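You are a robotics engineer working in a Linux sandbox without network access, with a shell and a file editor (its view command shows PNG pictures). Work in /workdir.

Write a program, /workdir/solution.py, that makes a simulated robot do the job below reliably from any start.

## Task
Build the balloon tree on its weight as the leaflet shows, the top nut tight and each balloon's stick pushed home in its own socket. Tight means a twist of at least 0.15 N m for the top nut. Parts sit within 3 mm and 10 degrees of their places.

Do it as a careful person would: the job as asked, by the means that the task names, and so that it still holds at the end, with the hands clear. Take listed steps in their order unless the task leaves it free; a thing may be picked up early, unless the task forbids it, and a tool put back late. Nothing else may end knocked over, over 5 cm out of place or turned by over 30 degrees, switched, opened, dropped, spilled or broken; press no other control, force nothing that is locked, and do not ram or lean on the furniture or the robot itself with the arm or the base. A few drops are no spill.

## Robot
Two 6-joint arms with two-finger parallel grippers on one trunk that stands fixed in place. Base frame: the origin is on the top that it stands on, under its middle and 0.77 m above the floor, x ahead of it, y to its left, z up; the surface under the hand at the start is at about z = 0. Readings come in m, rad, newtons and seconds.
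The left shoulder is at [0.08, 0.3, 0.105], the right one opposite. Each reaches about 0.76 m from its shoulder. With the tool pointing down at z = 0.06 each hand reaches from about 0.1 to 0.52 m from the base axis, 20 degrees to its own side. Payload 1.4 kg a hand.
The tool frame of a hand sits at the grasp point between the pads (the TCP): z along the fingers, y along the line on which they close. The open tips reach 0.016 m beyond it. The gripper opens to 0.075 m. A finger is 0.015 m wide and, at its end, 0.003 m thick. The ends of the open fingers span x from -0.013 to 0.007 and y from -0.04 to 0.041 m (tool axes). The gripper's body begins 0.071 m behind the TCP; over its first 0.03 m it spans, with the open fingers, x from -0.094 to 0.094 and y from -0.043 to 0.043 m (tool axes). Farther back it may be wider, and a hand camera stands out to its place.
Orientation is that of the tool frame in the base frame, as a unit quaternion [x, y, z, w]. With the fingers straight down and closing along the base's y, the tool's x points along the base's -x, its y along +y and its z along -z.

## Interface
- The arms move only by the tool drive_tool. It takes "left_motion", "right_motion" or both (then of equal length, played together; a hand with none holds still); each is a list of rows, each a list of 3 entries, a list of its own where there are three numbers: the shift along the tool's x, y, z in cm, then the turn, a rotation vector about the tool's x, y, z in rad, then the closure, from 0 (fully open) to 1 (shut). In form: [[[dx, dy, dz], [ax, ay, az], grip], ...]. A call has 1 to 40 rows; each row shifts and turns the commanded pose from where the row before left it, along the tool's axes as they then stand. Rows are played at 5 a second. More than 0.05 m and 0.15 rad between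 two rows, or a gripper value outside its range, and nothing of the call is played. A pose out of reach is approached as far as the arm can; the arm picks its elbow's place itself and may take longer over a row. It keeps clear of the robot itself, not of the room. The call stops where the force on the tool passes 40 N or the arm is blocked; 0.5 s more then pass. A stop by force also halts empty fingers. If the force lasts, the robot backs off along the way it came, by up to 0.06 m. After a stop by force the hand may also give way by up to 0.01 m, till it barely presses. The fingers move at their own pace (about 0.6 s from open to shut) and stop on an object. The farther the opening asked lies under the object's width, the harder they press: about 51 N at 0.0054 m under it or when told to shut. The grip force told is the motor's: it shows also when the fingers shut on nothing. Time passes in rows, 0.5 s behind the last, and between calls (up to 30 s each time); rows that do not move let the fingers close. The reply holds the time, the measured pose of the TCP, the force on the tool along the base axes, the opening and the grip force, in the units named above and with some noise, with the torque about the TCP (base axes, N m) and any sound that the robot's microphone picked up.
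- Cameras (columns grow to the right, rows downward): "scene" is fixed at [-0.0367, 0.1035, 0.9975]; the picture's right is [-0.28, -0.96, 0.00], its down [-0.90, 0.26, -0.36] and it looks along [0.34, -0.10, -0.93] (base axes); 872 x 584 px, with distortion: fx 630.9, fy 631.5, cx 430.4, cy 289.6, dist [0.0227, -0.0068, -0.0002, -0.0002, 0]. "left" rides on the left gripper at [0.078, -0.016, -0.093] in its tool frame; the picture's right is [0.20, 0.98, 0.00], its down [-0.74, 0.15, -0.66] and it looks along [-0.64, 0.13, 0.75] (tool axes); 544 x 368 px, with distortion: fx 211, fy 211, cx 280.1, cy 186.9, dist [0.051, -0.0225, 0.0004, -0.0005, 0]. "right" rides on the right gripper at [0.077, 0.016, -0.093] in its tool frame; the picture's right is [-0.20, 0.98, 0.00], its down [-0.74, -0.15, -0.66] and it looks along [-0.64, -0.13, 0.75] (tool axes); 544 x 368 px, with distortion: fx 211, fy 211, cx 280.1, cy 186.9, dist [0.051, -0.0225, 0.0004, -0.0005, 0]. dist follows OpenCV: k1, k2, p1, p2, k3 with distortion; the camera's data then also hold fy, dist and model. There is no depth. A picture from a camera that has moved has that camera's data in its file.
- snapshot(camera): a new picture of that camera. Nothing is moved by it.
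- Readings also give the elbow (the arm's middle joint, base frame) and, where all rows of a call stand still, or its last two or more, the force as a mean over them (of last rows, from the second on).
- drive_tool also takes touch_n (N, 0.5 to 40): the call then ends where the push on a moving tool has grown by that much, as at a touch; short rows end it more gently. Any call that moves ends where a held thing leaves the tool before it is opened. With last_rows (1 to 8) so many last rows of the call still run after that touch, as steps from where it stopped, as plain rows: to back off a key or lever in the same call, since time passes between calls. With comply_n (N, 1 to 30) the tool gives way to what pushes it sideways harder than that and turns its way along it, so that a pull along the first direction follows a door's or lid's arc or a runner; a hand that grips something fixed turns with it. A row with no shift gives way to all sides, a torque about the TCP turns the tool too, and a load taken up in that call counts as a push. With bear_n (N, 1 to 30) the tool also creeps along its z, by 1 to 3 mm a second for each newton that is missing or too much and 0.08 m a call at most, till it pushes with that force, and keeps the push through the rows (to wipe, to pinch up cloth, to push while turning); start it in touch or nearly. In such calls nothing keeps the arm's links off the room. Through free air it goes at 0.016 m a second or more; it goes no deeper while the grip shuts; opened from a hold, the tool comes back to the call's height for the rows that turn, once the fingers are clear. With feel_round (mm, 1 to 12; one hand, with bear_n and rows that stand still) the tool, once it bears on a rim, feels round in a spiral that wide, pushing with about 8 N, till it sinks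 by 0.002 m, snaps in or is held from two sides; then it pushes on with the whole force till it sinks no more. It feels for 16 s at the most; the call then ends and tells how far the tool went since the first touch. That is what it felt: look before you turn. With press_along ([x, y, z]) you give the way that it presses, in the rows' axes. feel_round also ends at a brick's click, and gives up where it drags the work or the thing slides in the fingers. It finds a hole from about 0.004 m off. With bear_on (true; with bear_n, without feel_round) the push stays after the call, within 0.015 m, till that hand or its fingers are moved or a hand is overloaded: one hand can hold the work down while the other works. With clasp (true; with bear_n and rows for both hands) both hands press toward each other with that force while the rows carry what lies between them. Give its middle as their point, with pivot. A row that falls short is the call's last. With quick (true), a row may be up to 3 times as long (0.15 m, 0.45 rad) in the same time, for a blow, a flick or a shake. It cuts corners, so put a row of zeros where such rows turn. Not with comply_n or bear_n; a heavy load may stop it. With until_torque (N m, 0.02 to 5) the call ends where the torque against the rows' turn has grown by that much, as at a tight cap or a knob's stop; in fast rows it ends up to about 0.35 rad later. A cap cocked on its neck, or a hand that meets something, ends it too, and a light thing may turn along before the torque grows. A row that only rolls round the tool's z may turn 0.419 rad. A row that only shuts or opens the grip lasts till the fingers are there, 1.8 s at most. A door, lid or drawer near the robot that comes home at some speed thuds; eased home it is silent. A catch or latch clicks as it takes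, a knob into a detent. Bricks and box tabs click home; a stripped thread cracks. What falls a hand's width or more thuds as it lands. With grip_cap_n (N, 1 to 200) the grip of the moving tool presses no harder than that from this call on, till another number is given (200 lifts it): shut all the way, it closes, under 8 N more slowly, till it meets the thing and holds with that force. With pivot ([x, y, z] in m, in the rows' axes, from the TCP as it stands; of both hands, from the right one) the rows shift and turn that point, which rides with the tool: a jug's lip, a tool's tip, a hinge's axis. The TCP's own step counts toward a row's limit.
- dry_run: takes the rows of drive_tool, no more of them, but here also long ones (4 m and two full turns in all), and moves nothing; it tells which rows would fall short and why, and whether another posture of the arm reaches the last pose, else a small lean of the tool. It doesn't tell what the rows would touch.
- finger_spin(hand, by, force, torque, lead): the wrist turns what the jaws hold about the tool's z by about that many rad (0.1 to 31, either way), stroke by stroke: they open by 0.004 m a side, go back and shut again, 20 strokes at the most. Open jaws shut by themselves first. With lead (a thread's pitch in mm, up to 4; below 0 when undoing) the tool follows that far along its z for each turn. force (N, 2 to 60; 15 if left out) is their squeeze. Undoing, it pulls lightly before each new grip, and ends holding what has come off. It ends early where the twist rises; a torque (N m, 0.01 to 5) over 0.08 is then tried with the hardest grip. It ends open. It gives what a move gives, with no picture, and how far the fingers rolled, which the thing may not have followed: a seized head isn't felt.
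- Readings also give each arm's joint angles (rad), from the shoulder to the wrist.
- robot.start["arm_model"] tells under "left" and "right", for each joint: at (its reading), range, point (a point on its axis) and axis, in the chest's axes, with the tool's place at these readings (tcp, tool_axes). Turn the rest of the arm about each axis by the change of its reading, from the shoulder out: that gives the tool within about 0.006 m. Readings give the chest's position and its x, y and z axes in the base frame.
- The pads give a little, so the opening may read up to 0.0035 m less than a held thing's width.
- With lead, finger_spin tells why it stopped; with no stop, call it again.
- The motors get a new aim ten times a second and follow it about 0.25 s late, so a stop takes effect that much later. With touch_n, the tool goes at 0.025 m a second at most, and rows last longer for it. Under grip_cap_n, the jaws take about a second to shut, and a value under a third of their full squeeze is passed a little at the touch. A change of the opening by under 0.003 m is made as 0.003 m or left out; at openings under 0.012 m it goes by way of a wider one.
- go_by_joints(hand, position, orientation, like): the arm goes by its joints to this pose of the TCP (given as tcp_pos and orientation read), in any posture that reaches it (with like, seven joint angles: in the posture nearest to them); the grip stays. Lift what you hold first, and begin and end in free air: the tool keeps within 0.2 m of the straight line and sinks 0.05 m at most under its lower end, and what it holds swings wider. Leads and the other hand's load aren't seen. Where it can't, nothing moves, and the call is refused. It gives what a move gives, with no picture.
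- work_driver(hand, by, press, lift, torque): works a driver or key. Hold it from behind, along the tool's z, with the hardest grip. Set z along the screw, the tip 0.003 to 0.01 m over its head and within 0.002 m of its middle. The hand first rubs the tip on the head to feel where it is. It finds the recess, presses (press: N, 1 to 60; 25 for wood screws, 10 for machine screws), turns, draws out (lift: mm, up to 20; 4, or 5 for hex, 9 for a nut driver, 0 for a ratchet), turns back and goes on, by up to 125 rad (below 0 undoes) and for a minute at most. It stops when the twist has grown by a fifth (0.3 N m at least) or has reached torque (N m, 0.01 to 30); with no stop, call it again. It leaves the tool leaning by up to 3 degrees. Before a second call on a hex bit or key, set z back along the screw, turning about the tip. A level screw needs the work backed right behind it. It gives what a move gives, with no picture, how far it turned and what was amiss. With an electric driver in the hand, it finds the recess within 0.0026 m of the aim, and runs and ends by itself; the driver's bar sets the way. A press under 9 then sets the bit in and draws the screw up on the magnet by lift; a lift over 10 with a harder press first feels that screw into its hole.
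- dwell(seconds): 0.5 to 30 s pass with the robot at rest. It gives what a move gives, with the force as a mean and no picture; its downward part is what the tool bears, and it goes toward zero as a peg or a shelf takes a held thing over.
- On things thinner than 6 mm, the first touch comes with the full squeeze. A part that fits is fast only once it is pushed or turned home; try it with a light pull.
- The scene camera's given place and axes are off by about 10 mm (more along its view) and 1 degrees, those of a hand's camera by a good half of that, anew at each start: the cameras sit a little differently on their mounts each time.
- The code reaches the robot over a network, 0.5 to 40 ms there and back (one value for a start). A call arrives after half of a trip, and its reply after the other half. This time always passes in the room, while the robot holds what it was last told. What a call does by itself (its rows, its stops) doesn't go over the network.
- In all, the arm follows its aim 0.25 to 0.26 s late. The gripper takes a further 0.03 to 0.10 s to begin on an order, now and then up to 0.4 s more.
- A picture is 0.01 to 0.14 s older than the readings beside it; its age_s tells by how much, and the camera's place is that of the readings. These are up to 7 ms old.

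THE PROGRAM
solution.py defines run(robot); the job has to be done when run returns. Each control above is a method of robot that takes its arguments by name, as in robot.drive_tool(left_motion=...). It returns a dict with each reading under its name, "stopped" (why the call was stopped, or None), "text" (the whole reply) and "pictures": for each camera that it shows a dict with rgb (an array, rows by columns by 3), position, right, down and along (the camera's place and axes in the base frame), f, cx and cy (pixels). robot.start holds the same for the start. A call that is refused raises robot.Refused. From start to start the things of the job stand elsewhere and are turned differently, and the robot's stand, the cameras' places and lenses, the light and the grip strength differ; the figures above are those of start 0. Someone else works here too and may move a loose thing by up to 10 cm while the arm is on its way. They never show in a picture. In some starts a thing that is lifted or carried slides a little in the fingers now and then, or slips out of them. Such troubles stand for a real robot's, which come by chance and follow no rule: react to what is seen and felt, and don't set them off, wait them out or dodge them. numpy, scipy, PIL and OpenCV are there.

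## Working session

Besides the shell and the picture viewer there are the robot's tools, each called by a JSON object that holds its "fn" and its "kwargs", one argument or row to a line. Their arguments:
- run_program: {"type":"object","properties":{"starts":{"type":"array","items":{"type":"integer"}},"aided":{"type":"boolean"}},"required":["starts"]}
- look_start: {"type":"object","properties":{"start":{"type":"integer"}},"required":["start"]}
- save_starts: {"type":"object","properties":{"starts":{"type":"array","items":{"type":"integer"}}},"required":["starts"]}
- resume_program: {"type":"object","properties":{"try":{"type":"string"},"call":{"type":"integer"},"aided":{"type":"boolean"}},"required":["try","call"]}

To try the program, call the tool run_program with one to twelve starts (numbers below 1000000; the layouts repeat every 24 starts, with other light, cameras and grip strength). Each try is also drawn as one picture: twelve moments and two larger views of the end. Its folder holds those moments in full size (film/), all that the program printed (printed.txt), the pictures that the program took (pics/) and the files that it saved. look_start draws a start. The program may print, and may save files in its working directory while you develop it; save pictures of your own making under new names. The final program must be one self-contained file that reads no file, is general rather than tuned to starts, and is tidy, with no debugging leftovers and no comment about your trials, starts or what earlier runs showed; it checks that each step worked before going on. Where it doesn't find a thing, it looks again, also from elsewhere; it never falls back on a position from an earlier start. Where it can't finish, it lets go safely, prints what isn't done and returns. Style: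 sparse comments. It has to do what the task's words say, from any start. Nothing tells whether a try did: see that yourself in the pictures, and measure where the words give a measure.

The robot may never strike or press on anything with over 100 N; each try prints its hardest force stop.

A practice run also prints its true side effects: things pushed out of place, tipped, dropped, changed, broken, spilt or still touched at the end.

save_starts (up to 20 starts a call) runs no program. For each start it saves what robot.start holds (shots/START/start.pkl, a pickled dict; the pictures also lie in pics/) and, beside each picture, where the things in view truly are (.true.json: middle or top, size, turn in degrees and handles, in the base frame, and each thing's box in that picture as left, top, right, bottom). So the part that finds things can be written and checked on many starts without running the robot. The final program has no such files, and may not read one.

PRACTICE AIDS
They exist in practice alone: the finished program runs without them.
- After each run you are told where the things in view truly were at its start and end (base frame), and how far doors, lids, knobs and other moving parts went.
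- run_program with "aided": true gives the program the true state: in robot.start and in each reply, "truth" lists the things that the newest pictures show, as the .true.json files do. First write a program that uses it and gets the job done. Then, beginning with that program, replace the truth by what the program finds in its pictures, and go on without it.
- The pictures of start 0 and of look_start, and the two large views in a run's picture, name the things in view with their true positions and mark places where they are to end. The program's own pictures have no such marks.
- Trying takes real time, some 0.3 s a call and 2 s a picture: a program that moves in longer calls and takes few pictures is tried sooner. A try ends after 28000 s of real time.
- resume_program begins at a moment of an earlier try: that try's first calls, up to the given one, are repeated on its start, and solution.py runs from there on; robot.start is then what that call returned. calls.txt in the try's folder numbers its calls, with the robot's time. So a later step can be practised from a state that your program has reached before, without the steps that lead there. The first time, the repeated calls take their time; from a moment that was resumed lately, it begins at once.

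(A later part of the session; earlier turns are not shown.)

```bash
cd /workdir && cat src/a_geom.py src/b1_shape.py src/c_models.py
```

```text
import time

import cv2
import numpy as np
from scipy import ndimage, optimize
from scipy.spatial import ConvexHull
from scipy.spatial.transform import Rotation

PI = np.pi
EX, EY, EZ = np.eye(3)


# ---------------------------------------------------------------- geometry

def unit(v):
    v = np.asarray(v, float)
    return v / np.maximum(np.linalg.norm(v, axis=-1, keepdims=True), 1e-12)


def norm(v):
    return np.linalg.norm(v, axis=-1)


def wrap(a, period=2 * PI):
    return (a + period / 2) % period - period / 2


def axis_turn(k, a):
    a = np.asarray(a, float)
    R = np.zeros(a.shape + (3, 3))
    i, j = (k + 1) % 3, (k + 2) % 3
    R[..., k, k] = 1
    R[..., i, i] = R[..., j, j] = np.cos(a)
    R[..., j, i] = np.sin(a)
    R[..., i, j] = -R[..., j, i]
    return R


def rx(a):
    return axis_turn(0, a)


def ry(a):
    return axis_turn(1, a)


def rz(a):
    return axis_turn(2, a)


def rexp(v):
    return cv2.Rodrigues(np.asarray(v, float).reshape(3, 1))[0]


def rlog(R):
    return Rotation.from_matrix(R).as_rotvec()


def pose(R=None, p=(0, 0, 0)):
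    R = np.eye(3) if R is None else np.asarray(R, float)
    p = np.asarray(p, float)
    T = np.zeros(np.broadcast_shapes(R.shape[:-2], p.shape[:-1]) + (4, 4))
    T[..., :3, :3], T[..., :3, 3], T[..., 3, 3] = R, p, 1
    return T


def inv(T):
    Rt = np.swapaxes(T[..., :3, :3], -1, -2)
    return pose(Rt, -(Rt @ T[..., :3, 3:])[..., 0])


def apply(T, P):
    return np.asarray(P, float) @ np.swapaxes(T[..., :3, :3], -1, -2) + (
        T[..., None, :3, 3] if T.ndim > 2 else T[:3, 3])


def shifted(T, d):
    return pose(None, d) @ T


def twist(x):
    return pose(rexp(x[3:]), x[:3])


def untwist(T):
    return np.r_[T[:3, 3], rlog(T[:3, :3])]


def frame(z, x):
    z = unit(z)
    y = unit(np.cross(z, x))
    return np.stack([np.cross(y, z), y, np.broadcast_to(z, y.shape)], -1)


def swing(a, b):
    """The shortest rotation that takes direction a to direction b."""
    n = np.cross(unit(a), unit(b))
    return rexp(unit(n) * np.arctan2(norm(n), unit(a) @ unit(b)))


def angle(a, b):
    return np.arccos(np.clip(np.sum(unit(a) * unit(b), -1), -1, 1))


def heading(v):
    return np.arctan2(v[..., 1], v[..., 0])


def blend(A, B, s):
    w = rlog(A[:3, :3].T @ B[:3, :3])
    return pose(A[:3, :3] @ rexp(w * s), A[:3, 3] + s * (B[:3, 3] - A[:3, 3]))


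# ---------------------------------------------------------------- arm kinematics

BASE = np.array([0.06, -0.3, 0.105])
UPPER, FOREARM, WRIST = 0.264, np.array([-0.06, 0, 0.245]), 0.074
TCP = np.array([0.044, 0, 0.1663])
Q_LOW = np.array([-2.583, -1.536, 0.035, -1.536, 0.035, -2.059])
Q_HIGH = np.array([3.019, 2.059, 3.054, 1.536, 3.107, 2.059])
MIRROR = np.diag([1., -1, 1, 1])


def mirrored(hand, T):
    return MIRROR @ T @ MIRROR if hand == 'left' else T


def links(hand, q):
    """Frames of the six links; the last one is the tool's."""
    q = np.asarray(q, float)
    R1 = rz(q[..., 0])
    R2 = R1 @ ry(q[..., 1])
    R3 = R2 @ ry(q[..., 2])
    R4 = R3 @ ry(q[..., 3])
    R5 = R4 @ rx(q[..., 4] - PI / 2)
    R6 = R5 @ rz(q[..., 5])
    p2 = BASE + 0.02 * R1[..., 0]
    p3 = p2 + UPPER * R2[..., 2]
    p4 = p3 + R3 @ FOREARM
    p5 = p4 + WRIST * R4[..., 2]
    chain = zip((R1, R2, R3, R4, R5, R6), (BASE, p2, p3, p4, p5, p5 + R6 @ TCP))
    return [mirrored(hand, pose(R, p)) for R, p in chain]


def fk(hand, q):
    return links(hand, q)[5]


def ik(hand, T):
    """Joint angles for tool poses, and how far (rad) they stay inside their ranges."""
    T = mirrored(hand, T)
    R = T[..., :3, :3]
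    w = T[..., :3, 3] - R @ TCP - BASE
    q1 = heading(w)
    L = rz(-q1) @ R
    side = -np.arcsin(np.clip(L[..., 1, 2], -1, 1))
    pitch = wrap(np.arctan2(L[..., 0, 2], L[..., 2, 2]) - 2) + 2
    M = rx(-side) @ ry(-pitch) @ L
    q6 = np.arctan2(M[..., 1, 0], M[..., 0, 0])
    r = np.hypot(w[..., 0], w[..., 1]) - 0.02 - WRIST * np.sin(pitch)
    z = w[..., 2] - WRIST * np.cos(pitch)
    fore = norm(FOREARM)
    c = (r * r + z * z - UPPER ** 2 - fore ** 2) / (2 * UPPER * fore)
    bend = np.arccos(np.clip(c, -1, 1))
    q2 = np.arctan2(r, z) - np.arctan2(fore * np.sin(bend), UPPER + fore * np.cos(bend))
    q3 = bend + np.arctan2(-FOREARM[0], FOREARM[2])
    q = np.stack([q1, q2, q3, pitch - q2 - q3, side + PI / 2, q6], -1)
    slack = np.minimum(q - Q_LOW, Q_HIGH - q).min(-1)
    return q, np.minimum(slack, np.minimum(bend - 0.25, 1 - c))


def jacobian(hand, q):
    """Shift and turn of the tool (base axes) for each joint."""
    T = fk(hand, np.vstack([q, q + 1e-5 * np.eye(6)]))
    turn = Rotation.from_matrix(T[1:, :3, :3] @ T[0, :3, :3].T).as_rotvec()
    return np.hstack([T[1:, :3, 3] - T[0, :3, 3], turn]).T / 1e-5


# ---------------------------------------------------------------- solid models

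FAR, CELL = 0.075, 0.003


def circle(radius, z, n=24):
    a = (np.arange(n) + 0.5) * 2 * PI / n
    return np.c_[radius * np.cos(a), radius * np.sin(a), np.full(n, z)]


def drum(r0, z0, r1, z1, n=24):
    return np.vstack([circle(r0, z0, n), circle(r1, z1, n)])


def brick(x, y, z):
    return np.array([[a, b, c] for a in x for b in y for c in z], float)


def square(half, z):
    return circle(half * np.sqrt(2), z, 4)


def spread_out(points, n):
    chosen, far = [], norm(points - points.mean(0))
    for _ in range(min(n, len(points))):
        chosen.append(points[far.argmax()])
        far = np.minimum(far if len(chosen) > 1 else 9, norm(points - chosen[-1]))
    return chosen


class Shape:
    """A union of convex solids, with sample points on every edge that a picture can show."""

    def __init__(self, step):
        self.step, self.solids, self.rows, self.probes = step, [], [], []

    def edge(self, a, b, n1, n2, sharp, paint, slop):
        length = norm(b - a)
        n = max(1, int(round(length / self.step)))
        for s in (np.arange(n) + 0.5) / n:
            self.rows.append(np.r_[a + s * (b - a), (b - a) / length, n1, n2,
                                   sharp, PAINTS.index(paint), slop, length / n])

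    def probe(self, points, normal, paint):
        """Points at which a picture should show the paint."""
        self.probes += [np.r_[p, normal, PAINTS.index(paint)] for p in points]
        return self

    def solid(self, points, paint=None, slop=1e-4, creases=True, at=np.eye(4), probes=12):
        points = apply(at, points)
        hull = ConvexHull(points)
        planes = hull.equations[np.unique(hull.equations.round(5), axis=0, return_index=True)[1]]
        corners = points[hull.vertices]
        middle = (corners.min(0) + corners.max(0)) / 2
        self.solids.append((planes, middle, norm(corners - middle).max(), corners))
        for p in spread_out(corners, probes if paint else 0):
            inward = unit(corners.mean(0) - p)
            self.probe([p + inward * (0.002 + 2 * slop)], -inward, paint)
        for i, others in enumerate(hull.neighbors if paint else []):
            for k, j in enumerate(others):
                n1, n2 = hull.equations[i, :3], hull.equations[j, :3]
                if j > i and n1 @ n2 < 0.99999:
                    a, b = points[np.delete(hull.simplices[i], k)]
                    self.edge(a, b, n1, n2, creases and n1 @ n2 < 0.6, paint, slop)
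        return self

    def outline(self, points, normal, paint, closed=True, slop=1e-4, at=np.eye(4)):
        """A hole's rim or a printed line; the paint lies to the right, seen against the normal."""
        points, normal = apply(at, points), at[:3, :3] @ normal
        ends = np.roll(points, -1, 0) if closed else points[1:]
        for a, b in zip(points, ends):
            self.edge(a, b, normal, normal, 2, paint, slop)
        return self

    def done(self, fold=1):
        """fold: how many times the shape repeats round its z axis (0 if it is round)."""
        self.fold, self.probes, self.field = fold, np.array(self.probes), None
        rows = np.array(self.rows).reshape(-1, 16)
        touched = sum((rows[:, :3] @ s[0][:, :3].T + s[0][:, 3]).max(1) < 1e-5 for s in self.solids)
        rows = rows[touched < 2]
        self.P, self.T, self.N1, self.N2 = (rows[:, k:k + 3] for k in (0, 3, 6, 9))
        self.sharp, self.paint = rows[:, 12].astype(int), rows[:, 13].astype(int)
        self.slop, self.length = rows[:, 14], rows[:, 15]
        self.corners = np.vstack([s[3] for s in self.solids])
        self.middle = (self.corners.min(0) + self.corners.max(0)) / 2
        self.radius = norm(self.corners - self.middle).max()
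        self.low, self.high = self.corners.min(0) - FAR, self.corners.max(0) + FAR
        return self

    def contour(self, eye):
        """Edge samples that face the eye, and for each the side on which its paint lies."""
        to_eye = unit(eye - self.P)
        f1, f2 = np.sum(self.N1 * to_eye, 1), np.sum(self.N2 * to_eye, 1)
        rim = (f1 > 0) != (f2 > 0)
        crease = (self.sharp > 0) & (np.minimum(f1, f2) > 0.12)
        i = np.flatnonzero(rim | crease)
        outward = np.where(self.sharp[i, None] == 2, np.cross(self.N1[i], self.T[i]),
                           self.N1[i] + self.N2[i])
        return i, outward, rim[i] | (self.sharp[i] == 2)

    def hides(self, eye, P, grow=-2e-4):
        """Whether the lines from the eye to the points pass through the shape."""
        hit = np.zeros(len(P), bool)
        D = P - eye
        DD = np.sum(D * D, 1)

        def passing(middle, radius):
            s = np.clip(D @ (middle - eye) / DD, 0, 1)
            return norm(eye + s[:, None] * D - middle) < radius + max(grow, 0)

        if not passing(self.middle, self.radius).any():
            return hit
        for planes, middle, radius, _ in self.solids:
            i = np.flatnonzero(passing(middle, radius) & ~hit)
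            if len(i):
                height = planes[:, :3] @ eye + planes[:, 3] - grow
                rate = D[i] @ planes[:, :3].T
                s = -height / np.where(np.abs(rate) < 1e-12, 1e-12, rate)
                enter = np.where(rate < 0, s, 0).max(1)
                leave = np.where(rate >= 0, s, 1).min(1)
                hit[i] = np.maximum(enter, 0) < np.minimum(leave, 1)
        return hit

    def depth(self, P):
        return np.min([(P @ planes[:, :3].T + planes[:, 3]).max(-1) for planes, *_ in self.solids], 0)

    def distance(self, P):
        """Distance of points from the shape: hardly ever too large, and cut off at FAR."""
        d = np.full(len(P), FAR)
        near = np.flatnonzero(((P > self.low) & (P < self.high)).all(1))
        if sum(len(s[0]) for s in self.solids) < 45:
            d[near] = self.depth(P[near])
        elif len(near):
            if self.field is None:
                axes = [np.arange(a, b + CELL, CELL) for a, b in zip(self.low, self.high)]
                self.field = np.array([self.depth(sheet) for sheet in np.stack(np.meshgrid(*axes, indexing='ij'), -1)])
            d[near] = ndimage.map_coordinates(self.field, (P[near] - self.low).T / CELL, order=1, mode='nearest')
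        return np.minimum(d, FAR)


def ring_probes(shape, x, y):
    for s in np.linspace(-0.9, 0.9, 6):
        for k in (1, -1):
            shape.probe([[k * (x + 0.02), s * y, 0], [s * x, k * (y + 0.02), 0]], EZ, 'wood')


def slab_shape(x, y, z):
    s = Shape(0.008).solid(brick((-x, x), (-y, y), (0, z)), 'grey', probes=0)
    s.probe(brick(np.linspace(-1, 1, 6) * (x - 0.008), np.linspace(-1, 1, 6) * (y - 0.008), [z]), EZ, 'grey')
    ring_probes(s, x, y)
    return s.done(2)


def leaflet_shape():
    side = ((-0.0965, 0), (0.054, 0.265), (0.057, 0.265), (-0.0935, 0))
    s = Shape(0.008).solid([[x, y, z] for x in (-0.21, 0.21) for y, z in side], 'white', 1e-3, False, probes=0)
    s.solid([[x, y, z] for x in (-0.2, 0.2) for y, z in ((-0.09, 0), (0.0965, 0), (0.056, 0.26))])
    for x in np.linspace(-0.2, 0.2, 9):
        s.probe([[x, -0.0965 + 0.568 * z, z] for z in (0.006, 0.02, 0.06)], -EY, 'white')
        s.probe([[x, -0.105, 0], [x, -0.125, 0]], EZ, 'wood')
    s.probe(brick((-0.24, -0.222, 0.222, 0.24), (-0.09, -0.07), [0]), EZ, 'wood')
    return s.done(1)


DECK, SHOULDER, ROD_TOP = 0.035, 0.116, 0.1276
BOW_HOLE = np.array([0, -0.048, DECK])


def weight_shape():
    s = Shape(0.005).solid(brick((-0.065, 0.065), (-0.07, 0.07), (0, DECK)), 'navy', probes=0)
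    for x, side in ((0.0438, 1), (0.0565, -1), (-0.0438, -1), (-0.0565, 1)):
        s.outline([[x, -side * 0.07, DECK], [x, side * 0.07, DECK]], EZ, 'gold', False)
    rows = np.linspace(-0.062, 0.062, 7)
    s.probe(brick((-0.034, -0.015, 0.015, 0.034), rows, [DECK]), EZ, 'navy')
    s.probe(brick((-0.05, 0.05), rows, [DECK]), EZ, 'gold')
    ring_probes(s, 0.065, 0.07)
    s.step = 0.002
    s.outline(circle(0.0035, 0, 12)[::-1] + BOW_HOLE, EZ, 'any')
    s.solid(np.vstack([square(0.0049, DECK - 0.001), square(0.0049, SHOULDER)]), 'any', probes=0)
    return s.solid(drum(0.004, SHOULDER - 0.001, 0.004, ROD_TOP, 12), 'any', 3e-4, probes=0).done(1)


SLEEVE, HUB, NUT = 0.0231, 0.0175, 0.034


def sleeve_shape():
    s = Shape(0.002).solid(drum(0.011, -SLEEVE / 2, 0.011, SLEEVE / 2), 'gold', probes=24)
    for turn in (0, PI):
        s.outline(circle(0.0075, SLEEVE / 2), EZ, 'gold', at=pose(rx(turn)))
    return s.done(0)


def socket_poses(azimuths, tilt, radius, z):
    return [pose(rz(np.radians(a))) @ pose(ry(np.radians(tilt)), [radius, 0, z]) for a in azimuths]


SOCKETS = {'hub4': socket_poses((45, 135, 225, 315), 50, 0.03175, 0.0216),
           'hub2': socket_poses((0, 180), 32, 0.0314, 0.0208)}


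def hub_shape(sockets):
    s = Shape(0.002).solid(drum(0.014, 0, 0.014, HUB), 'white')
    s.outline(square(0.00515, HUB), EZ, 'white')
    s.outline(square(0.00515, 0), EZ, 'white', at=pose(rx(PI)))
    for at in sockets:
        s.solid(drum(0.0071, -0.021, 0.0071, 0, 16), 'white', at=at, probes=10)
        s.outline(circle(0.0033, 0, 12), EZ, 'white', at=at)
    return s.done(len(sockets))


def nut_shape():
    s = Shape(0.002).solid(drum(0.0127, -NUT / 2, 0.0127, NUT / 2), 'rose', 2e-4, probes=24)
    s.outline(circle(0.0032, NUT / 2, 12), EZ, 'rose')
    return s.outline(circle(0.0042, NUT / 2, 12), EZ, 'rose', at=pose(rx(PI))).done(0)


PEG = 0.0125


def bow_shape():
    s = Shape(0.002).solid(np.vstack([square(0.014, 0), square(0.014, 0.0015)]), 'white', probes=0)
    s.probe(square(0.0115, 0), -EZ, 'white')
    s.solid(drum(0.003, -PEG, 0.003, 0.001, 12), 'white', probes=0).probe([[0, 0, -0.011], [0, 0, -0.006]], -EZ, 'white')
    rings = ((0.015, 0.002), (0.02, 0.005), (0.019, 0.01), (0.0145, 0.019), (0.0065, 0.026))
    return s.solid(np.vstack([circle(r, z, 16) for r, z in rings]), 'red', 15e-4, False, probes=30).done(4)


HEART = np.array([[0, 69], [13, 80], [36, 103], [40.5, 112], [41, 124], [34, 133], [21, 138.5], [7, 134], [0, 122]]) / 1000
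BELLY = {'pink': 0.108, 'purple': 0.108, 'teal': 0.105, 'star': 0.093}
STICK = 0.0525


def inflated(seam, apex):
    rings = [np.insert(apex + (np.array(seam) - apex) * np.cos(a), 1, 0.016 * np.sin(a), axis=1)
             for a in np.radians([0, 30, -30, 60, -60, 85, -85])]
    return np.vstack(rings)


def balloon_shape(kind):
    s = Shape(0.002)
    s.solid(np.vstack([circle(0.0018, 0, 12), drum(0.003, 0.001, 0.003, STICK + 0.001, 12)]), 'white', 1e-4, False, probes=0)
    s.solid(np.vstack([circle(0.003, STICK, 12), drum(0.008, 0.061, 0.008, 0.07, 12)]), 'white', 3e-4, False, probes=0)
    s.probe(brick([0], [0], np.linspace(0.024, 0.064, 14)), 0 * EZ, 'white')
    s.step, apex = 0.004, np.array([0, BELLY[kind]])
    if kind == 'teal':
        lobes = [circle(0.04, 0, 20)[:, :2] + apex]
    elif kind == 'star':
        a = np.arange(10) * PI / 5
        rim = np.c_[np.sin(a), np.cos(a)] * np.tile([0.0415, 0.0258], 5)[:, None] + apex
        lobes = [[rim[k - 1], rim[k], rim[k + 1], apex] for k in range(0, 10, 2)]
    else:
        lobes = [HEART, HEART * [-1, 1]]
    for seam in lobes:
        s.solid(inflated(seam, apex), 'gold' if kind == 'star' else kind, 1e-3, False, probes=40 // len(lobes))
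    return s.done(2)


def finger_shape():
    """The finger on the tool's +y side, with its pad in the plane y = 0."""
    cuts = [np.array([[xp, 0, z], [xp, yp, z], [xm, 0, z], [xm, ym, z]]) / 1000 for z, xp, yp, xm, ym in (
        (15, 6, 2.8, -4.4, 2.8), (12, 6.8, 2.8, -7.6, 3), (-3, 6.8, 4.8, -20, 4), (-22, 6.8, 10.5, -33, 5),
        (-46, 6.8, 21, -50, 8), (-63, 13, 24, -80, 12))]
    s = Shape(0.003)
    for k in range(5):
        s.solid(np.vstack(cuts[k:k + 2]), 'grey' if k < 4 else None, 15e-5, False)
    return s.done()


def limb(*solids):
    s = Shape(1)
    for points in solids:
        s.solid(points)
    return s.done()


def axle(radius, half, centre=(0, 0, 0)):
    return apply(pose(rx(PI / 2), centre), drum(radius, -half, radius, half, 8))


BALLOONS = tuple(BELLY)
SHAPES = {'weight': weight_shape(), 'block': slab_shape(0.115, 0.125, 0.022), 'board': slab_shape(0.085, 0.115, 0.018),
          'leaflet': leaflet_shape(), 'sleeve': sleeve_shape(), 'nut': nut_shape(), 'bow': bow_shape(),
          **{kind: hub_shape(at) for kind, at in SOCKETS.items()}, **{kind: balloon_shape(kind) for kind in BALLOONS}}
FINGER = finger_shape()
PALM = limb(brick((-0.094, 0.012), (-0.048, 0.048), (-0.09, -0.063)))
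LINKS = [limb(drum(0.05, -0.105, 0.05, -0.04, 8), axle(0.042, 0.05, (0.02, 0, 0))),
         limb(brick((-0.03, 0.03), (-0.036, 0.036), (0, 0.264)), axle(0.04, 0.048, (0, 0, 0.264))),
         limb(brick((-0.09, 0.03), (-0.048, 0.048), (-0.03, 0.06)), brick((-0.087, -0.033), (-0.03, 0.03), (0.05, 0.245))),
         limb(axle(0.032, 0.036), brick((-0.092, -0.03), (-0.031, 0.031), (0, 0.105))),
         limb(drum(0.032, -0.03, 0.032, 0.04, 8)),
         limb(drum(0.032, -0.13, 0.032, -0.08, 8) - [0.044, 0, 0], brick((-0.02, 0.1), (-0.022, 0.022), (-0.135, -0.09)))]
```

```bash
cd /workdir && cat src/b0_paint.py src/d_sight.py src/e_world.py
```

```text
# ---------------------------------------------------------------- colours

PAINTS = ['wood', 'grey', 'navy', 'white', 'gold', 'red', 'rose', 'pink', 'purple', 'teal', 'any']
BOARD_TINT = np.array([0.98, 1, 1.07])


def paint_table():
    """For each paint, how well each of 32 x 32 x 32 colours suits it."""
    c = (np.indices((32, 32, 32)).reshape(3, -1).T + 0.5) / 32
    h, s, v = cv2.cvtColor(c[None].astype(np.float32), cv2.COLOR_RGB2HSV)[0].T

    def band(x, lo, hi=9, soft=0.1):
        return np.clip((x - lo) / soft + 0.5, 0, 1) * np.clip((hi - x) / soft + 0.5, 0, 1)

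    def hue(lo, hi):
        return band(wrap(h - (lo + hi) / 2, 360), (lo - hi) / 2, (hi - lo) / 2, 7)

    gold = hue(14, 66) * band(s, 0.74 - 0.035 * np.clip(h - 39, 0, 12)) * band(v, 0.05)
    warm = hue(10, 70) * band(s, 0.07, 0.36, 0.08)
    return np.stack([
        hue(16, 48) * band(s, 0.24) * band(v, 0.25) * (1 - gold),
        band(s * v, -1, 0.1, 0.04) * band(s, -1, 0.45, 0.3) * band(v, -1, 0.56) * (1 - 0.6 * warm * band(v, 0.27)),
        hue(208, 258) * band(s, 0.28) * band(v, -1, 0.62) + 0.4 * band(v, -1, 0.1, 0.05),
        band(s, -1, 0.25) * band(v, 0.53) + 0.7 * warm * band(v, 0.24, 0.53),
        gold,
        hue(350, 370) * band(s, 0.8 - 0.4 * v, 9, 0.15),
        hue(322, 358) * band(s, 0.13, 0.66),
        hue(324, 370) * band(s, 0.15) * band(v, 0.25),
        hue(256, 324) * band(s, 0.25) + 0.6 * hue(324, 340) * band(s, 0.6),
        hue(140, 202) * band(s, 0.3),
        np.full_like(h, 0.5)]).clip(0, 1).astype(np.float32)


PAINT_TABLE = paint_table()
PAINT = dict(zip(PAINTS, PAINT_TABLE))
GROUND = np.minimum(PAINT['wood'] + PAINT['grey'] + PAINT['navy'], 1)


def colour_code(rgb):
    c = np.clip(rgb * 32, 0, 31).astype(np.int16)
    return c[..., 0] * 1024 + c[..., 1] * 32 + c[..., 2]


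# ---------------------------------------------------------------- pictures

HANDS = ('left', 'right')


def camera_pose(picture):
    return pose(frame(picture['along'], picture['right']), picture['position'])


class Shot:
    """One picture; C is the camera's pose and bodies are the (shape, pose) pairs of the robot."""

    def __init__(self, camera, picture, stance):
        self.camera, self.stance = camera, stance
        self.rgb = np.ascontiguousarray(picture['rgb'][..., :3], np.uint8)
        self.gain, self.codes = np.float32([1, 1, 1]) / 255, None
        self.f = np.array([picture['f'], picture.get('fy', picture['f'])])
        self.centre = np.array([picture['cx'], picture['cy']])
        self.k = np.array(picture.get('dist', np.zeros(5)), float)
        self.size = np.array(self.rgb.shape[1::-1])
        self.C, self.bodies = camera_pose(picture), []
        self.slack = np.zeros(12)

    def project(self, P):
        """Pixels, depths and whether the points lie within the picture."""
        Q = (P - self.C[:3, 3]) @ self.C[:3, :3]
        depth = np.maximum(Q[..., 2], 1e-4)
        x, y = Q[..., 0] / depth, Q[..., 1] / depth
        r2 = x * x + y * y
        r = np.minimum(r2, 2.8)
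        k1, k2, p1, p2, k3 = self.k
        scale = 1 + r * (k1 + r * (k2 + r * k3))
        uv = np.stack([x * scale + 2 * p1 * x * y + p2 * (r + 2 * x * x),
                       y * scale + 2 * p2 * x * y + p1 * (r + 2 * y * y)], -1) * self.f + self.centre
        return uv, depth, (depth > 0.015) & (r2 < 2.8) & ((uv > 2) & (uv < self.size - 3)).all(-1)

    def colours(self, uv):
        flat = np.clip(uv, -9, 9999).reshape(-1, 2).astype(np.float32)
        rows = np.zeros((len(flat) // 1024 + 1, 1024, 2), np.float32)
        rows.reshape(-1, 2)[:len(flat)] = flat
        out = cv2.remap(self.rgb, rows, None, cv2.INTER_LINEAR, borderMode=cv2.BORDER_REPLICATE)
        return out.reshape(-1, 3)[:len(flat)].reshape(uv.shape[:-1] + (3,)) * self.gain

    def blank(self, bodies, afresh=False):
        """Mark the pixels that the bodies cover as telling nothing."""
        if afresh or self.codes is None:
            self.codes = colour_code(self.rgb * self.gain)
            bodies = self.bodies + bodies
        for shape, T in bodies:
            for *_, corners in shape.solids:
                uv, depth, _ = self.project(apply(T, corners))
                if depth.min() > 0.01:
                    hull = cv2.convexHull(np.clip(uv, -5000, 5000).round().astype(np.int32))
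                    cv2.fillConvexPoly(self.codes, hull, -1)
                    cv2.polylines(self.codes, [hull], True, -1, 3)

    def look_up(self, P):
        """Colour codes at the points; -1 where they can't be seen."""
        uv, _, inside = self.project(P)
        u, v = np.moveaxis((uv * inside[..., None] + 0.5).astype(np.int32), -1, 0)
        return np.where(inside, self.codes[v, u], -1)

    def hidden(self, P, bodies):
        out = np.zeros(len(P), bool)
        for shape, T in bodies:
            R, p = T[:3, :3], T[:3, 3]
            i = np.flatnonzero(~out)
            out[i] = shape.hides((self.C[:3, 3] - p) @ R, (P[i] - p) @ R)
        return out

    def in_front(self, shape, T, bodies):
        """Those bodies that might hide part of the shape."""
        if not bodies:
            return []
        eye = self.C[:3, 3]
        to = apply(T, shape.middle) - eye
        others = np.array([apply(B, s.middle) for s, B in bodies]) - eye
        radii = np.array([s.radius for s, _ in bodies])
        spread = np.arcsin(np.minimum(radii / norm(others), 1)) + np.arcsin(min(shape.radius / norm(to), 1))
        near = ((angle(others, to) < spread) | (norm(others) < radii)) & (norm(others) - radii < norm(to) + shape.radius)
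        return [b for b, k in zip(bodies, near) if k]


class Edges:
    """The visible edges of one shape in one shot, and where the picture has them."""

    def __init__(self, shot, shape, T, bodies, spacing=2.5):
        self.shot, self.shape = shot, shape
        eye = (shot.C[:3, 3] - T[:3, 3]) @ T[:3, :3]
        i, outward, rim = shape.contour(eye)
        P = apply(T, shape.P[i])
        uv, depth, inside = shot.project(P)
        along = shot.project(P + shape.T[i] @ T[:3, :3].T * 1e-4)[0] - uv
        pixels = norm(along) * 1e4 * shape.length[i]
        keep = inside & (np.diff(np.r_[0, np.cumsum(np.minimum(pixels / spacing, 1)) // 1]) > 0)
        keep[keep] = ~shape.hides(eye, shape.P[i[keep]])
        keep[keep] = ~shot.hidden(P[keep], shot.in_front(shape, T, bodies))
        self.i, self.rim = i[keep], rim[keep]
        aside = shot.project(P[keep] + outward[keep] @ T[:3, :3].T * 1e-4)[0] - uv[keep]
        self.side = np.sign(along[keep, 0] * aside[:, 1] - along[keep, 1] * aside[:, 0] + 1e-12)
        self.count = len(self.i)

    def place(self, T):
        """Project the samples; W tells how far each moves across its edge for a twist of the shape."""
        shot, shape = self.shot, self.shape
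        P = apply(T, shape.P[self.i])
        moved, depth, _ = shot.project(P + 1e-5 * np.vstack([np.zeros(3), np.eye(3)])[:, None])
        self.uv, self.scale = moved[0], shot.f[0] / depth[0]
        J = (moved[1:] - moved[0]) * 1e5
        along = unit(np.einsum('nk,knc->nc', shape.T[self.i] @ T[:3, :3].T, J))
        self.normal = np.c_[-along[:, 1], along[:, 0]] * self.side[:, None]
        g = np.einsum('knc,nc->nk', J, self.normal)
        self.W = np.hstack([g, np.cross(P, g)])

    def search(self, reach):
        """Look across each edge, up to reach pixels, for the step in colour that suits it best."""
        shape, n = self.shape, self.count
        reach = np.clip(reach + 2 * shape.slop[self.i] * self.scale, 2, 40)
        step = np.maximum(reach / 16, 0.5)
        half = int(np.ceil((reach / step).max())) + 6
        t = np.arange(-half, half + 1) * step[:, None]
        line = self.uv[:, None] + t[..., None] * self.normal[:, None]
        beside = self.normal[:, None, ::-1] * [0.9, -0.9]
        rgb = self.shot.colours(np.stack([line - beside, line, line + beside])).mean(0)
        paint = PAINT_TABLE[shape.paint[self.i, None], colour_code(rgb)]
        slope = np.sqrt(np.sum((rgb[:, 2:] - rgb[:, :-2]) ** 2, -1))
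        slope = (slope[:, :-2] + 2 * slope[:, 1:-1] + slope[:, 2:]) / 4
        a, b, c = slope[:, 3:-5], slope[:, 4:-4], slope[:, 5:-3]
        sums = np.cumsum(np.c_[np.zeros(n), paint], 1)
        mean = (sums[:, 4:] - sums[:, :-4]) / 4
        inner, outer = mean[:, :-9], mean[:, 9:]
        suits = np.where(self.rim[:, None], (0.15 + inner) * (1.1 - 0.7 * outer), 0.1 + 0.4 * (inner + outer))
        t = t[:, 6:-6]
        score = ((b >= a) & (b > c)) * b * b / (b * b + 0.05 ** 2) * suits * np.exp(-2 * (t / reach[:, None]) ** 2)
        score[np.abs(t) > reach[:, None]] = 0
        k = (np.arange(n), score.argmax(1))
        a, b, c = a[k], b[k], c[k]
        self.r = t[k] + step * np.clip((a - c) / np.minimum(2 * (a - 2 * b + c), -1e-9), -0.5, 0.5)
        self.strength = b * b / (b * b + 0.05 ** 2) * np.minimum(suits[k] / 0.5, 1) * (score[k] > 0)
        self.trust = self.strength * score[k] / (score.sum(1) + 1e-9)
        self.sigma = np.sqrt(0.45 ** 2 + (shape.slop[self.i] * self.scale) ** 2 + (0.1 * reach) ** 2)

    def equations(self, T, wobble=8e-5):
        """Normal equations for a twist of the shape, allowing for bloom and for model error."""
        w = self.trust / self.sigma ** 2 / (1 + (self.r / (1.5 * self.sigma)) ** 2) ** 1.5
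        w *= min(1, (60 / max(self.trust.sum(), 1)) ** 0.5) * 0.6
        J = np.c_[self.W, self.rim * 0.3, self.W[:, :3] * wobble]
        H, b = J.T @ (J * w[:, None]), J.T @ (w * self.r)
        K = H[:6, 6:] @ np.linalg.inv(H[6:, 6:] + np.eye(4))
        return H[:6, :6] - K @ H[6:, :6], b[:6] - K @ b[6:]

    def agreement(self):
        """The share of the edges that the picture bears out."""
        return np.sum(self.strength * np.exp(-0.25 * (self.r / self.sigma) ** 2)) / max(self.count, 1)


def adjoint(T):
    """Maps a twist in the axes of T to a twist about the base's origin."""
    R, p = T[:3, :3], T[:3, 3]
    return np.block([[R, np.cross(p, R.T).T], [np.zeros((3, 3)), R]])


# ---------------------------------------------------------------- estimate of robot and things

LINK_MASS = ((0, (0, 0, 0)), (1.3, (0, 0, 0.14)), (1.0, (-0.055, 0, 0.125)), (0.45, (-0.05, 0, 0.05)),
             (0.35, (0, 0, 0.005)), (0.65, (-0.035, 0, -0.08)))
JOINT_AXIS = (2, 1, 1, 1, 0, 2)
FLEX = np.array([0.0006, 0.0014, 0.005, 0.014, 0.013])
BACKLASH = np.array([0.0036, 0.0006, 0.0005, 0.0007, 0.0017, 0.002])


def joint_twists(hand, frames):
    axes = np.array([F[:3, k] for F, k in zip(frames, JOINT_AXIS)])
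    if hand == 'left':
        axes *= np.array([-1, 1, 1, 1, -1, -1])[:, None]
    points = np.array([F[:3, 3] for F in frames[:5] + frames[4:5]])
    return np.vstack([np.cross(points, axes).T, axes.T])


def gravity_torque(hand, q):
    frames = links(hand, q)
    loads = [np.r_[0, 0, -9.81 * m, np.cross(apply(F, c), [0, 0, -9.81 * m])] for F, (m, c) in zip(frames, LINK_MASS)]
    return np.sum(np.cumsum(loads[::-1], 0)[::-1] * joint_twists(hand, frames).T, 1)


def finger_poses(tool, gap):
    return [tool @ side @ pose(None, [0, gap / 2, 0]) for side in (np.eye(4), MIRROR)]


class Stance:
    """One arm's readings: joint angles, the way each joint last went, and the opening."""

    def __init__(self, hand, q, way, gap):
        self.q, self.way, self.gap = np.array(q), np.array(way), gap
        self.terms = np.hstack([np.eye(6), np.eye(6), np.diag(gravity_torque(hand, q))[:, 1:], -np.diag(way)])


class Thing:
    def __init__(self, kind, T, at):
        self.kind, self.shape, self.T, self.at = kind, SHAPES[kind], T, at
        self.parent, self.agreement = None, 0


class World:
    """A Gaussian estimate of the arms' errors, the cameras' places and the things' poses."""

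    DRIFT = 0.001
    PLAY = 0.0006

    def __init__(self, start):
        self.cov, self.things = np.zeros((0, 0)), []
        self.mount, self.mount_at, self.error, self.error_at, self.foot, self.foot_at = {}, {}, {}, {}, {}, {}
        for hand in HANDS:
            tool = pose(Rotation.from_quat(start[hand + '_orientation']).as_matrix(), start[hand + '_tcp_pos'])
            self.mount[hand] = inv(tool) @ camera_pose(start['pictures'][hand])
            self.mount_at[hand] = self.grow([0.0045] * 3 + [0.007] * 3)
            self.error[hand] = np.r_[np.zeros(12), FLEX, BACKLASH]
            self.error_at[hand] = self.grow(np.r_[[0.022] * 6, [0] * 6, 0.7 * FLEX, 0.4 * BACKLASH])
            self.foot[hand] = links(hand, np.zeros(6))[0] @ pose(ry(-0.019))
            self.foot_at[hand] = self.grow([0.008, 0.004, 0.003, 0.005, 0.012, 0.002])
        self.mount['scene'] = camera_pose(start['pictures']['scene'])
        self.mount_at['scene'] = self.grow([0.01, 0.01, 0.02] + [0.02] * 3)

    def grow(self, sigma):
        n = len(self.cov)
        self.cov = np.pad(self.cov, (0, len(sigma)))
        self.cov[n:, n:] = np.diag(np.square(sigma))
        return slice(n, len(self.cov))

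    def add(self, kind, T, sigma):
        self.things.append(Thing(kind, T, self.grow(sigma)))
        return self.things[-1]

    def reset(self, thing, parent, T, cov):
        """Forget what was known of the thing's pose."""
        thing.parent, thing.T = parent, T
        self.cov[thing.at, :] = self.cov[:, thing.at] = 0
        self.cov[thing.at, thing.at] = cov

    def loosen(self, thing, cov):
        self.cov[thing.at, thing.at] += cov

    def wander(self, hand, distance):
        """The part of an arm's error that no model catches changes as the posture does."""
        keep, at = np.exp(-distance ** 2), np.arange(6, 12) + self.error_at[hand].start
        self.error[hand][6:12] *= keep
        self.cov[at] *= keep
        self.cov[:, at] *= keep
        self.cov[at, at] += self.DRIFT ** 2 * (1 - keep ** 2)

    def stand(self, hand):
        """Takes poses from the arm's own frame to where they truly are."""
        return self.foot[hand] @ mirrored(hand, pose(None, -BASE))

    def true_q(self, hand, stance):
        return stance.q + stance.terms @ self.error[hand]

    def frames(self, stances, slack=np.zeros(12)):
        """Link frames of both arms, and how the tools move with the unknowns (the last 12 are play)."""
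        out = {None: ([np.eye(4)], np.zeros((6, len(self.cov) + 12)))}
        for k, hand in enumerate(HANDS):
            frames = list(self.stand(hand) @ links(hand, self.true_q(hand, stances[hand]) + slack[6 * k:6 * k + 6]))
            A = np.zeros((6, len(self.cov) + 12))
            A[:, self.foot_at[hand]] = adjoint(self.foot[hand])
            J = joint_twists(hand, frames)
            A[:, self.error_at[hand]] = J @ stances[hand].terms
            A[:, len(self.cov) + 6 * k:][:, :6] = J
            out[hand] = frames, A
        return out

    def locate(self, thing, frames):
        if isinstance(thing.parent, Thing):
            P, A = self.locate(thing.parent, frames)
        else:
            P, A = frames[thing.parent][0][-1], frames[thing.parent][1]
        T, A = P @ thing.T, A.copy()
        A[:, thing.at] += adjoint(T)
        return T, A

    def attach(self, thing, parent, stances):
        """Let the thing ride on a hand or on another thing from now on (None: it stays put)."""
        frames, n = self.frames(stances), len(self.cov)
        T, before = self.locate(thing, frames)
        thing.parent, thing.T = parent, np.eye(4)
        thing.T = inv(self.locate(thing, frames)[0]) @ T
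        F = np.eye(n)
        F[thing.at] += (adjoint(inv(T)) @ (before - self.locate(thing, frames)[1]))[:, :n]
        self.cov = F @ self.cov @ F.T

    def aim(self, shot):
        frames = self.frames(shot.stance, shot.slack)
        (*_, tool), A = frames[shot.camera if shot.camera in HANDS else None]
        shot.C, A = tool @ self.mount[shot.camera], A.copy()
        A[:, self.mount_at[shot.camera]] += adjoint(shot.C)
        shot.bodies, shot.fingers = [], []
        for hand in HANDS:
            arm = frames[hand][0]
            pads = finger_poses(arm[5], shot.stance[hand].gap)
            shot.bodies += [(FINGER, T) for T in pads] + [(PALM, arm[5])]
            shot.bodies += list(zip(LINKS, arm))[:5 if hand == shot.camera else 6]
            if hand == shot.camera:
                shot.fingers = pads
        return frames, A

    def nudge(self, dx):
        for camera, at in self.mount_at.items():
            self.mount[camera] = self.mount[camera] @ twist(dx[at])
        for hand, at in self.error_at.items():
            self.error[hand] = self.error[hand] + dx[at]
            self.foot[hand] = self.foot[hand] @ twist(dx[self.foot_at[hand]])
        for thing in self.things:
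            thing.T = thing.T @ twist(dx[thing.at])

    def absorb(self, shots, things, play=PLAY, rounds=7, fingers=False, reach=36):
        """Fit the estimate to the edges of the things in the shots."""
        n = len(self.cov)
        x, cov, play_cov = np.zeros(n), self.cov, np.eye(12) * play ** 2
        edges, first = {}, {}
        for shot in shots:
            shot.slack = np.zeros(12)
        for turn in range(rounds):
            H, b, backs = np.zeros((n, n)), np.zeros(n), []
            for shot in shots:
                frames, camera = self.aim(shot)
                placed = {thing: self.locate(thing, frames) for thing in self.things}
                targets = [(thing, thing.shape) + placed[thing] for thing in things]
                if fingers:
                    targets += [(k, FINGER, T, frames[shot.camera][1]) for k, T in enumerate(shot.fingers)]
                Hs, bs = np.zeros((n + 12, n + 12)), np.zeros(n + 12)
                for key, shape, T, A in targets:
                    if turn % 3 == 0:
                        bodies = shot.bodies + [(other.shape, at[0]) for other, at in placed.items()]
                        edges[shot, key] = Edges(shot, shape, T, [body for body in bodies if body[1] is not T])
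                    e = edges[shot, key]
                    if e.count < 6:
                        continue
                    A = A - camera
                    e.place(T)
                    if (shot, key) not in first:
                        first[shot, key] = A[:, :n] @ self.cov @ A[:, :n].T + A[:, n:] @ play_cov @ A[:, n:].T
                    spread = np.sqrt(np.sum(e.W @ first[shot, key] * e.W, 1))
                    e.search(1.5 + np.minimum(3 * spread, reach) * max(0, 1 - turn / (rounds - 1.5)) ** 2)
                    H6, b6 = e.equations(T)
                    Hs += A.T @ H6 @ A
                    bs += A.T @ b6
                K = np.linalg.inv(Hs[n:, n:] + np.eye(12) / play ** 2)
                rest = bs[n:] - shot.slack / play ** 2
                H += Hs[:n, :n] - Hs[:n, n:] @ K @ Hs[n:, :n]
                b += bs[:n] - Hs[:n, n:] @ K @ rest
                backs.append((K @ rest, K @ Hs[n:, :n]))
            cov = np.linalg.solve(np.eye(n) + self.cov @ H, self.cov)
            dx = cov @ (b + H @ x) - x
            x += dx
            self.nudge(dx)
            for shot, (own, linked) in zip(shots, backs):
                shot.slack = shot.slack + own - linked @ dx
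        self.cov = (cov + cov.T) / 2
        for shot in shots:
            self.aim(shot)
        return {key: e for key, e in edges.items() if e.count >= 6}
```

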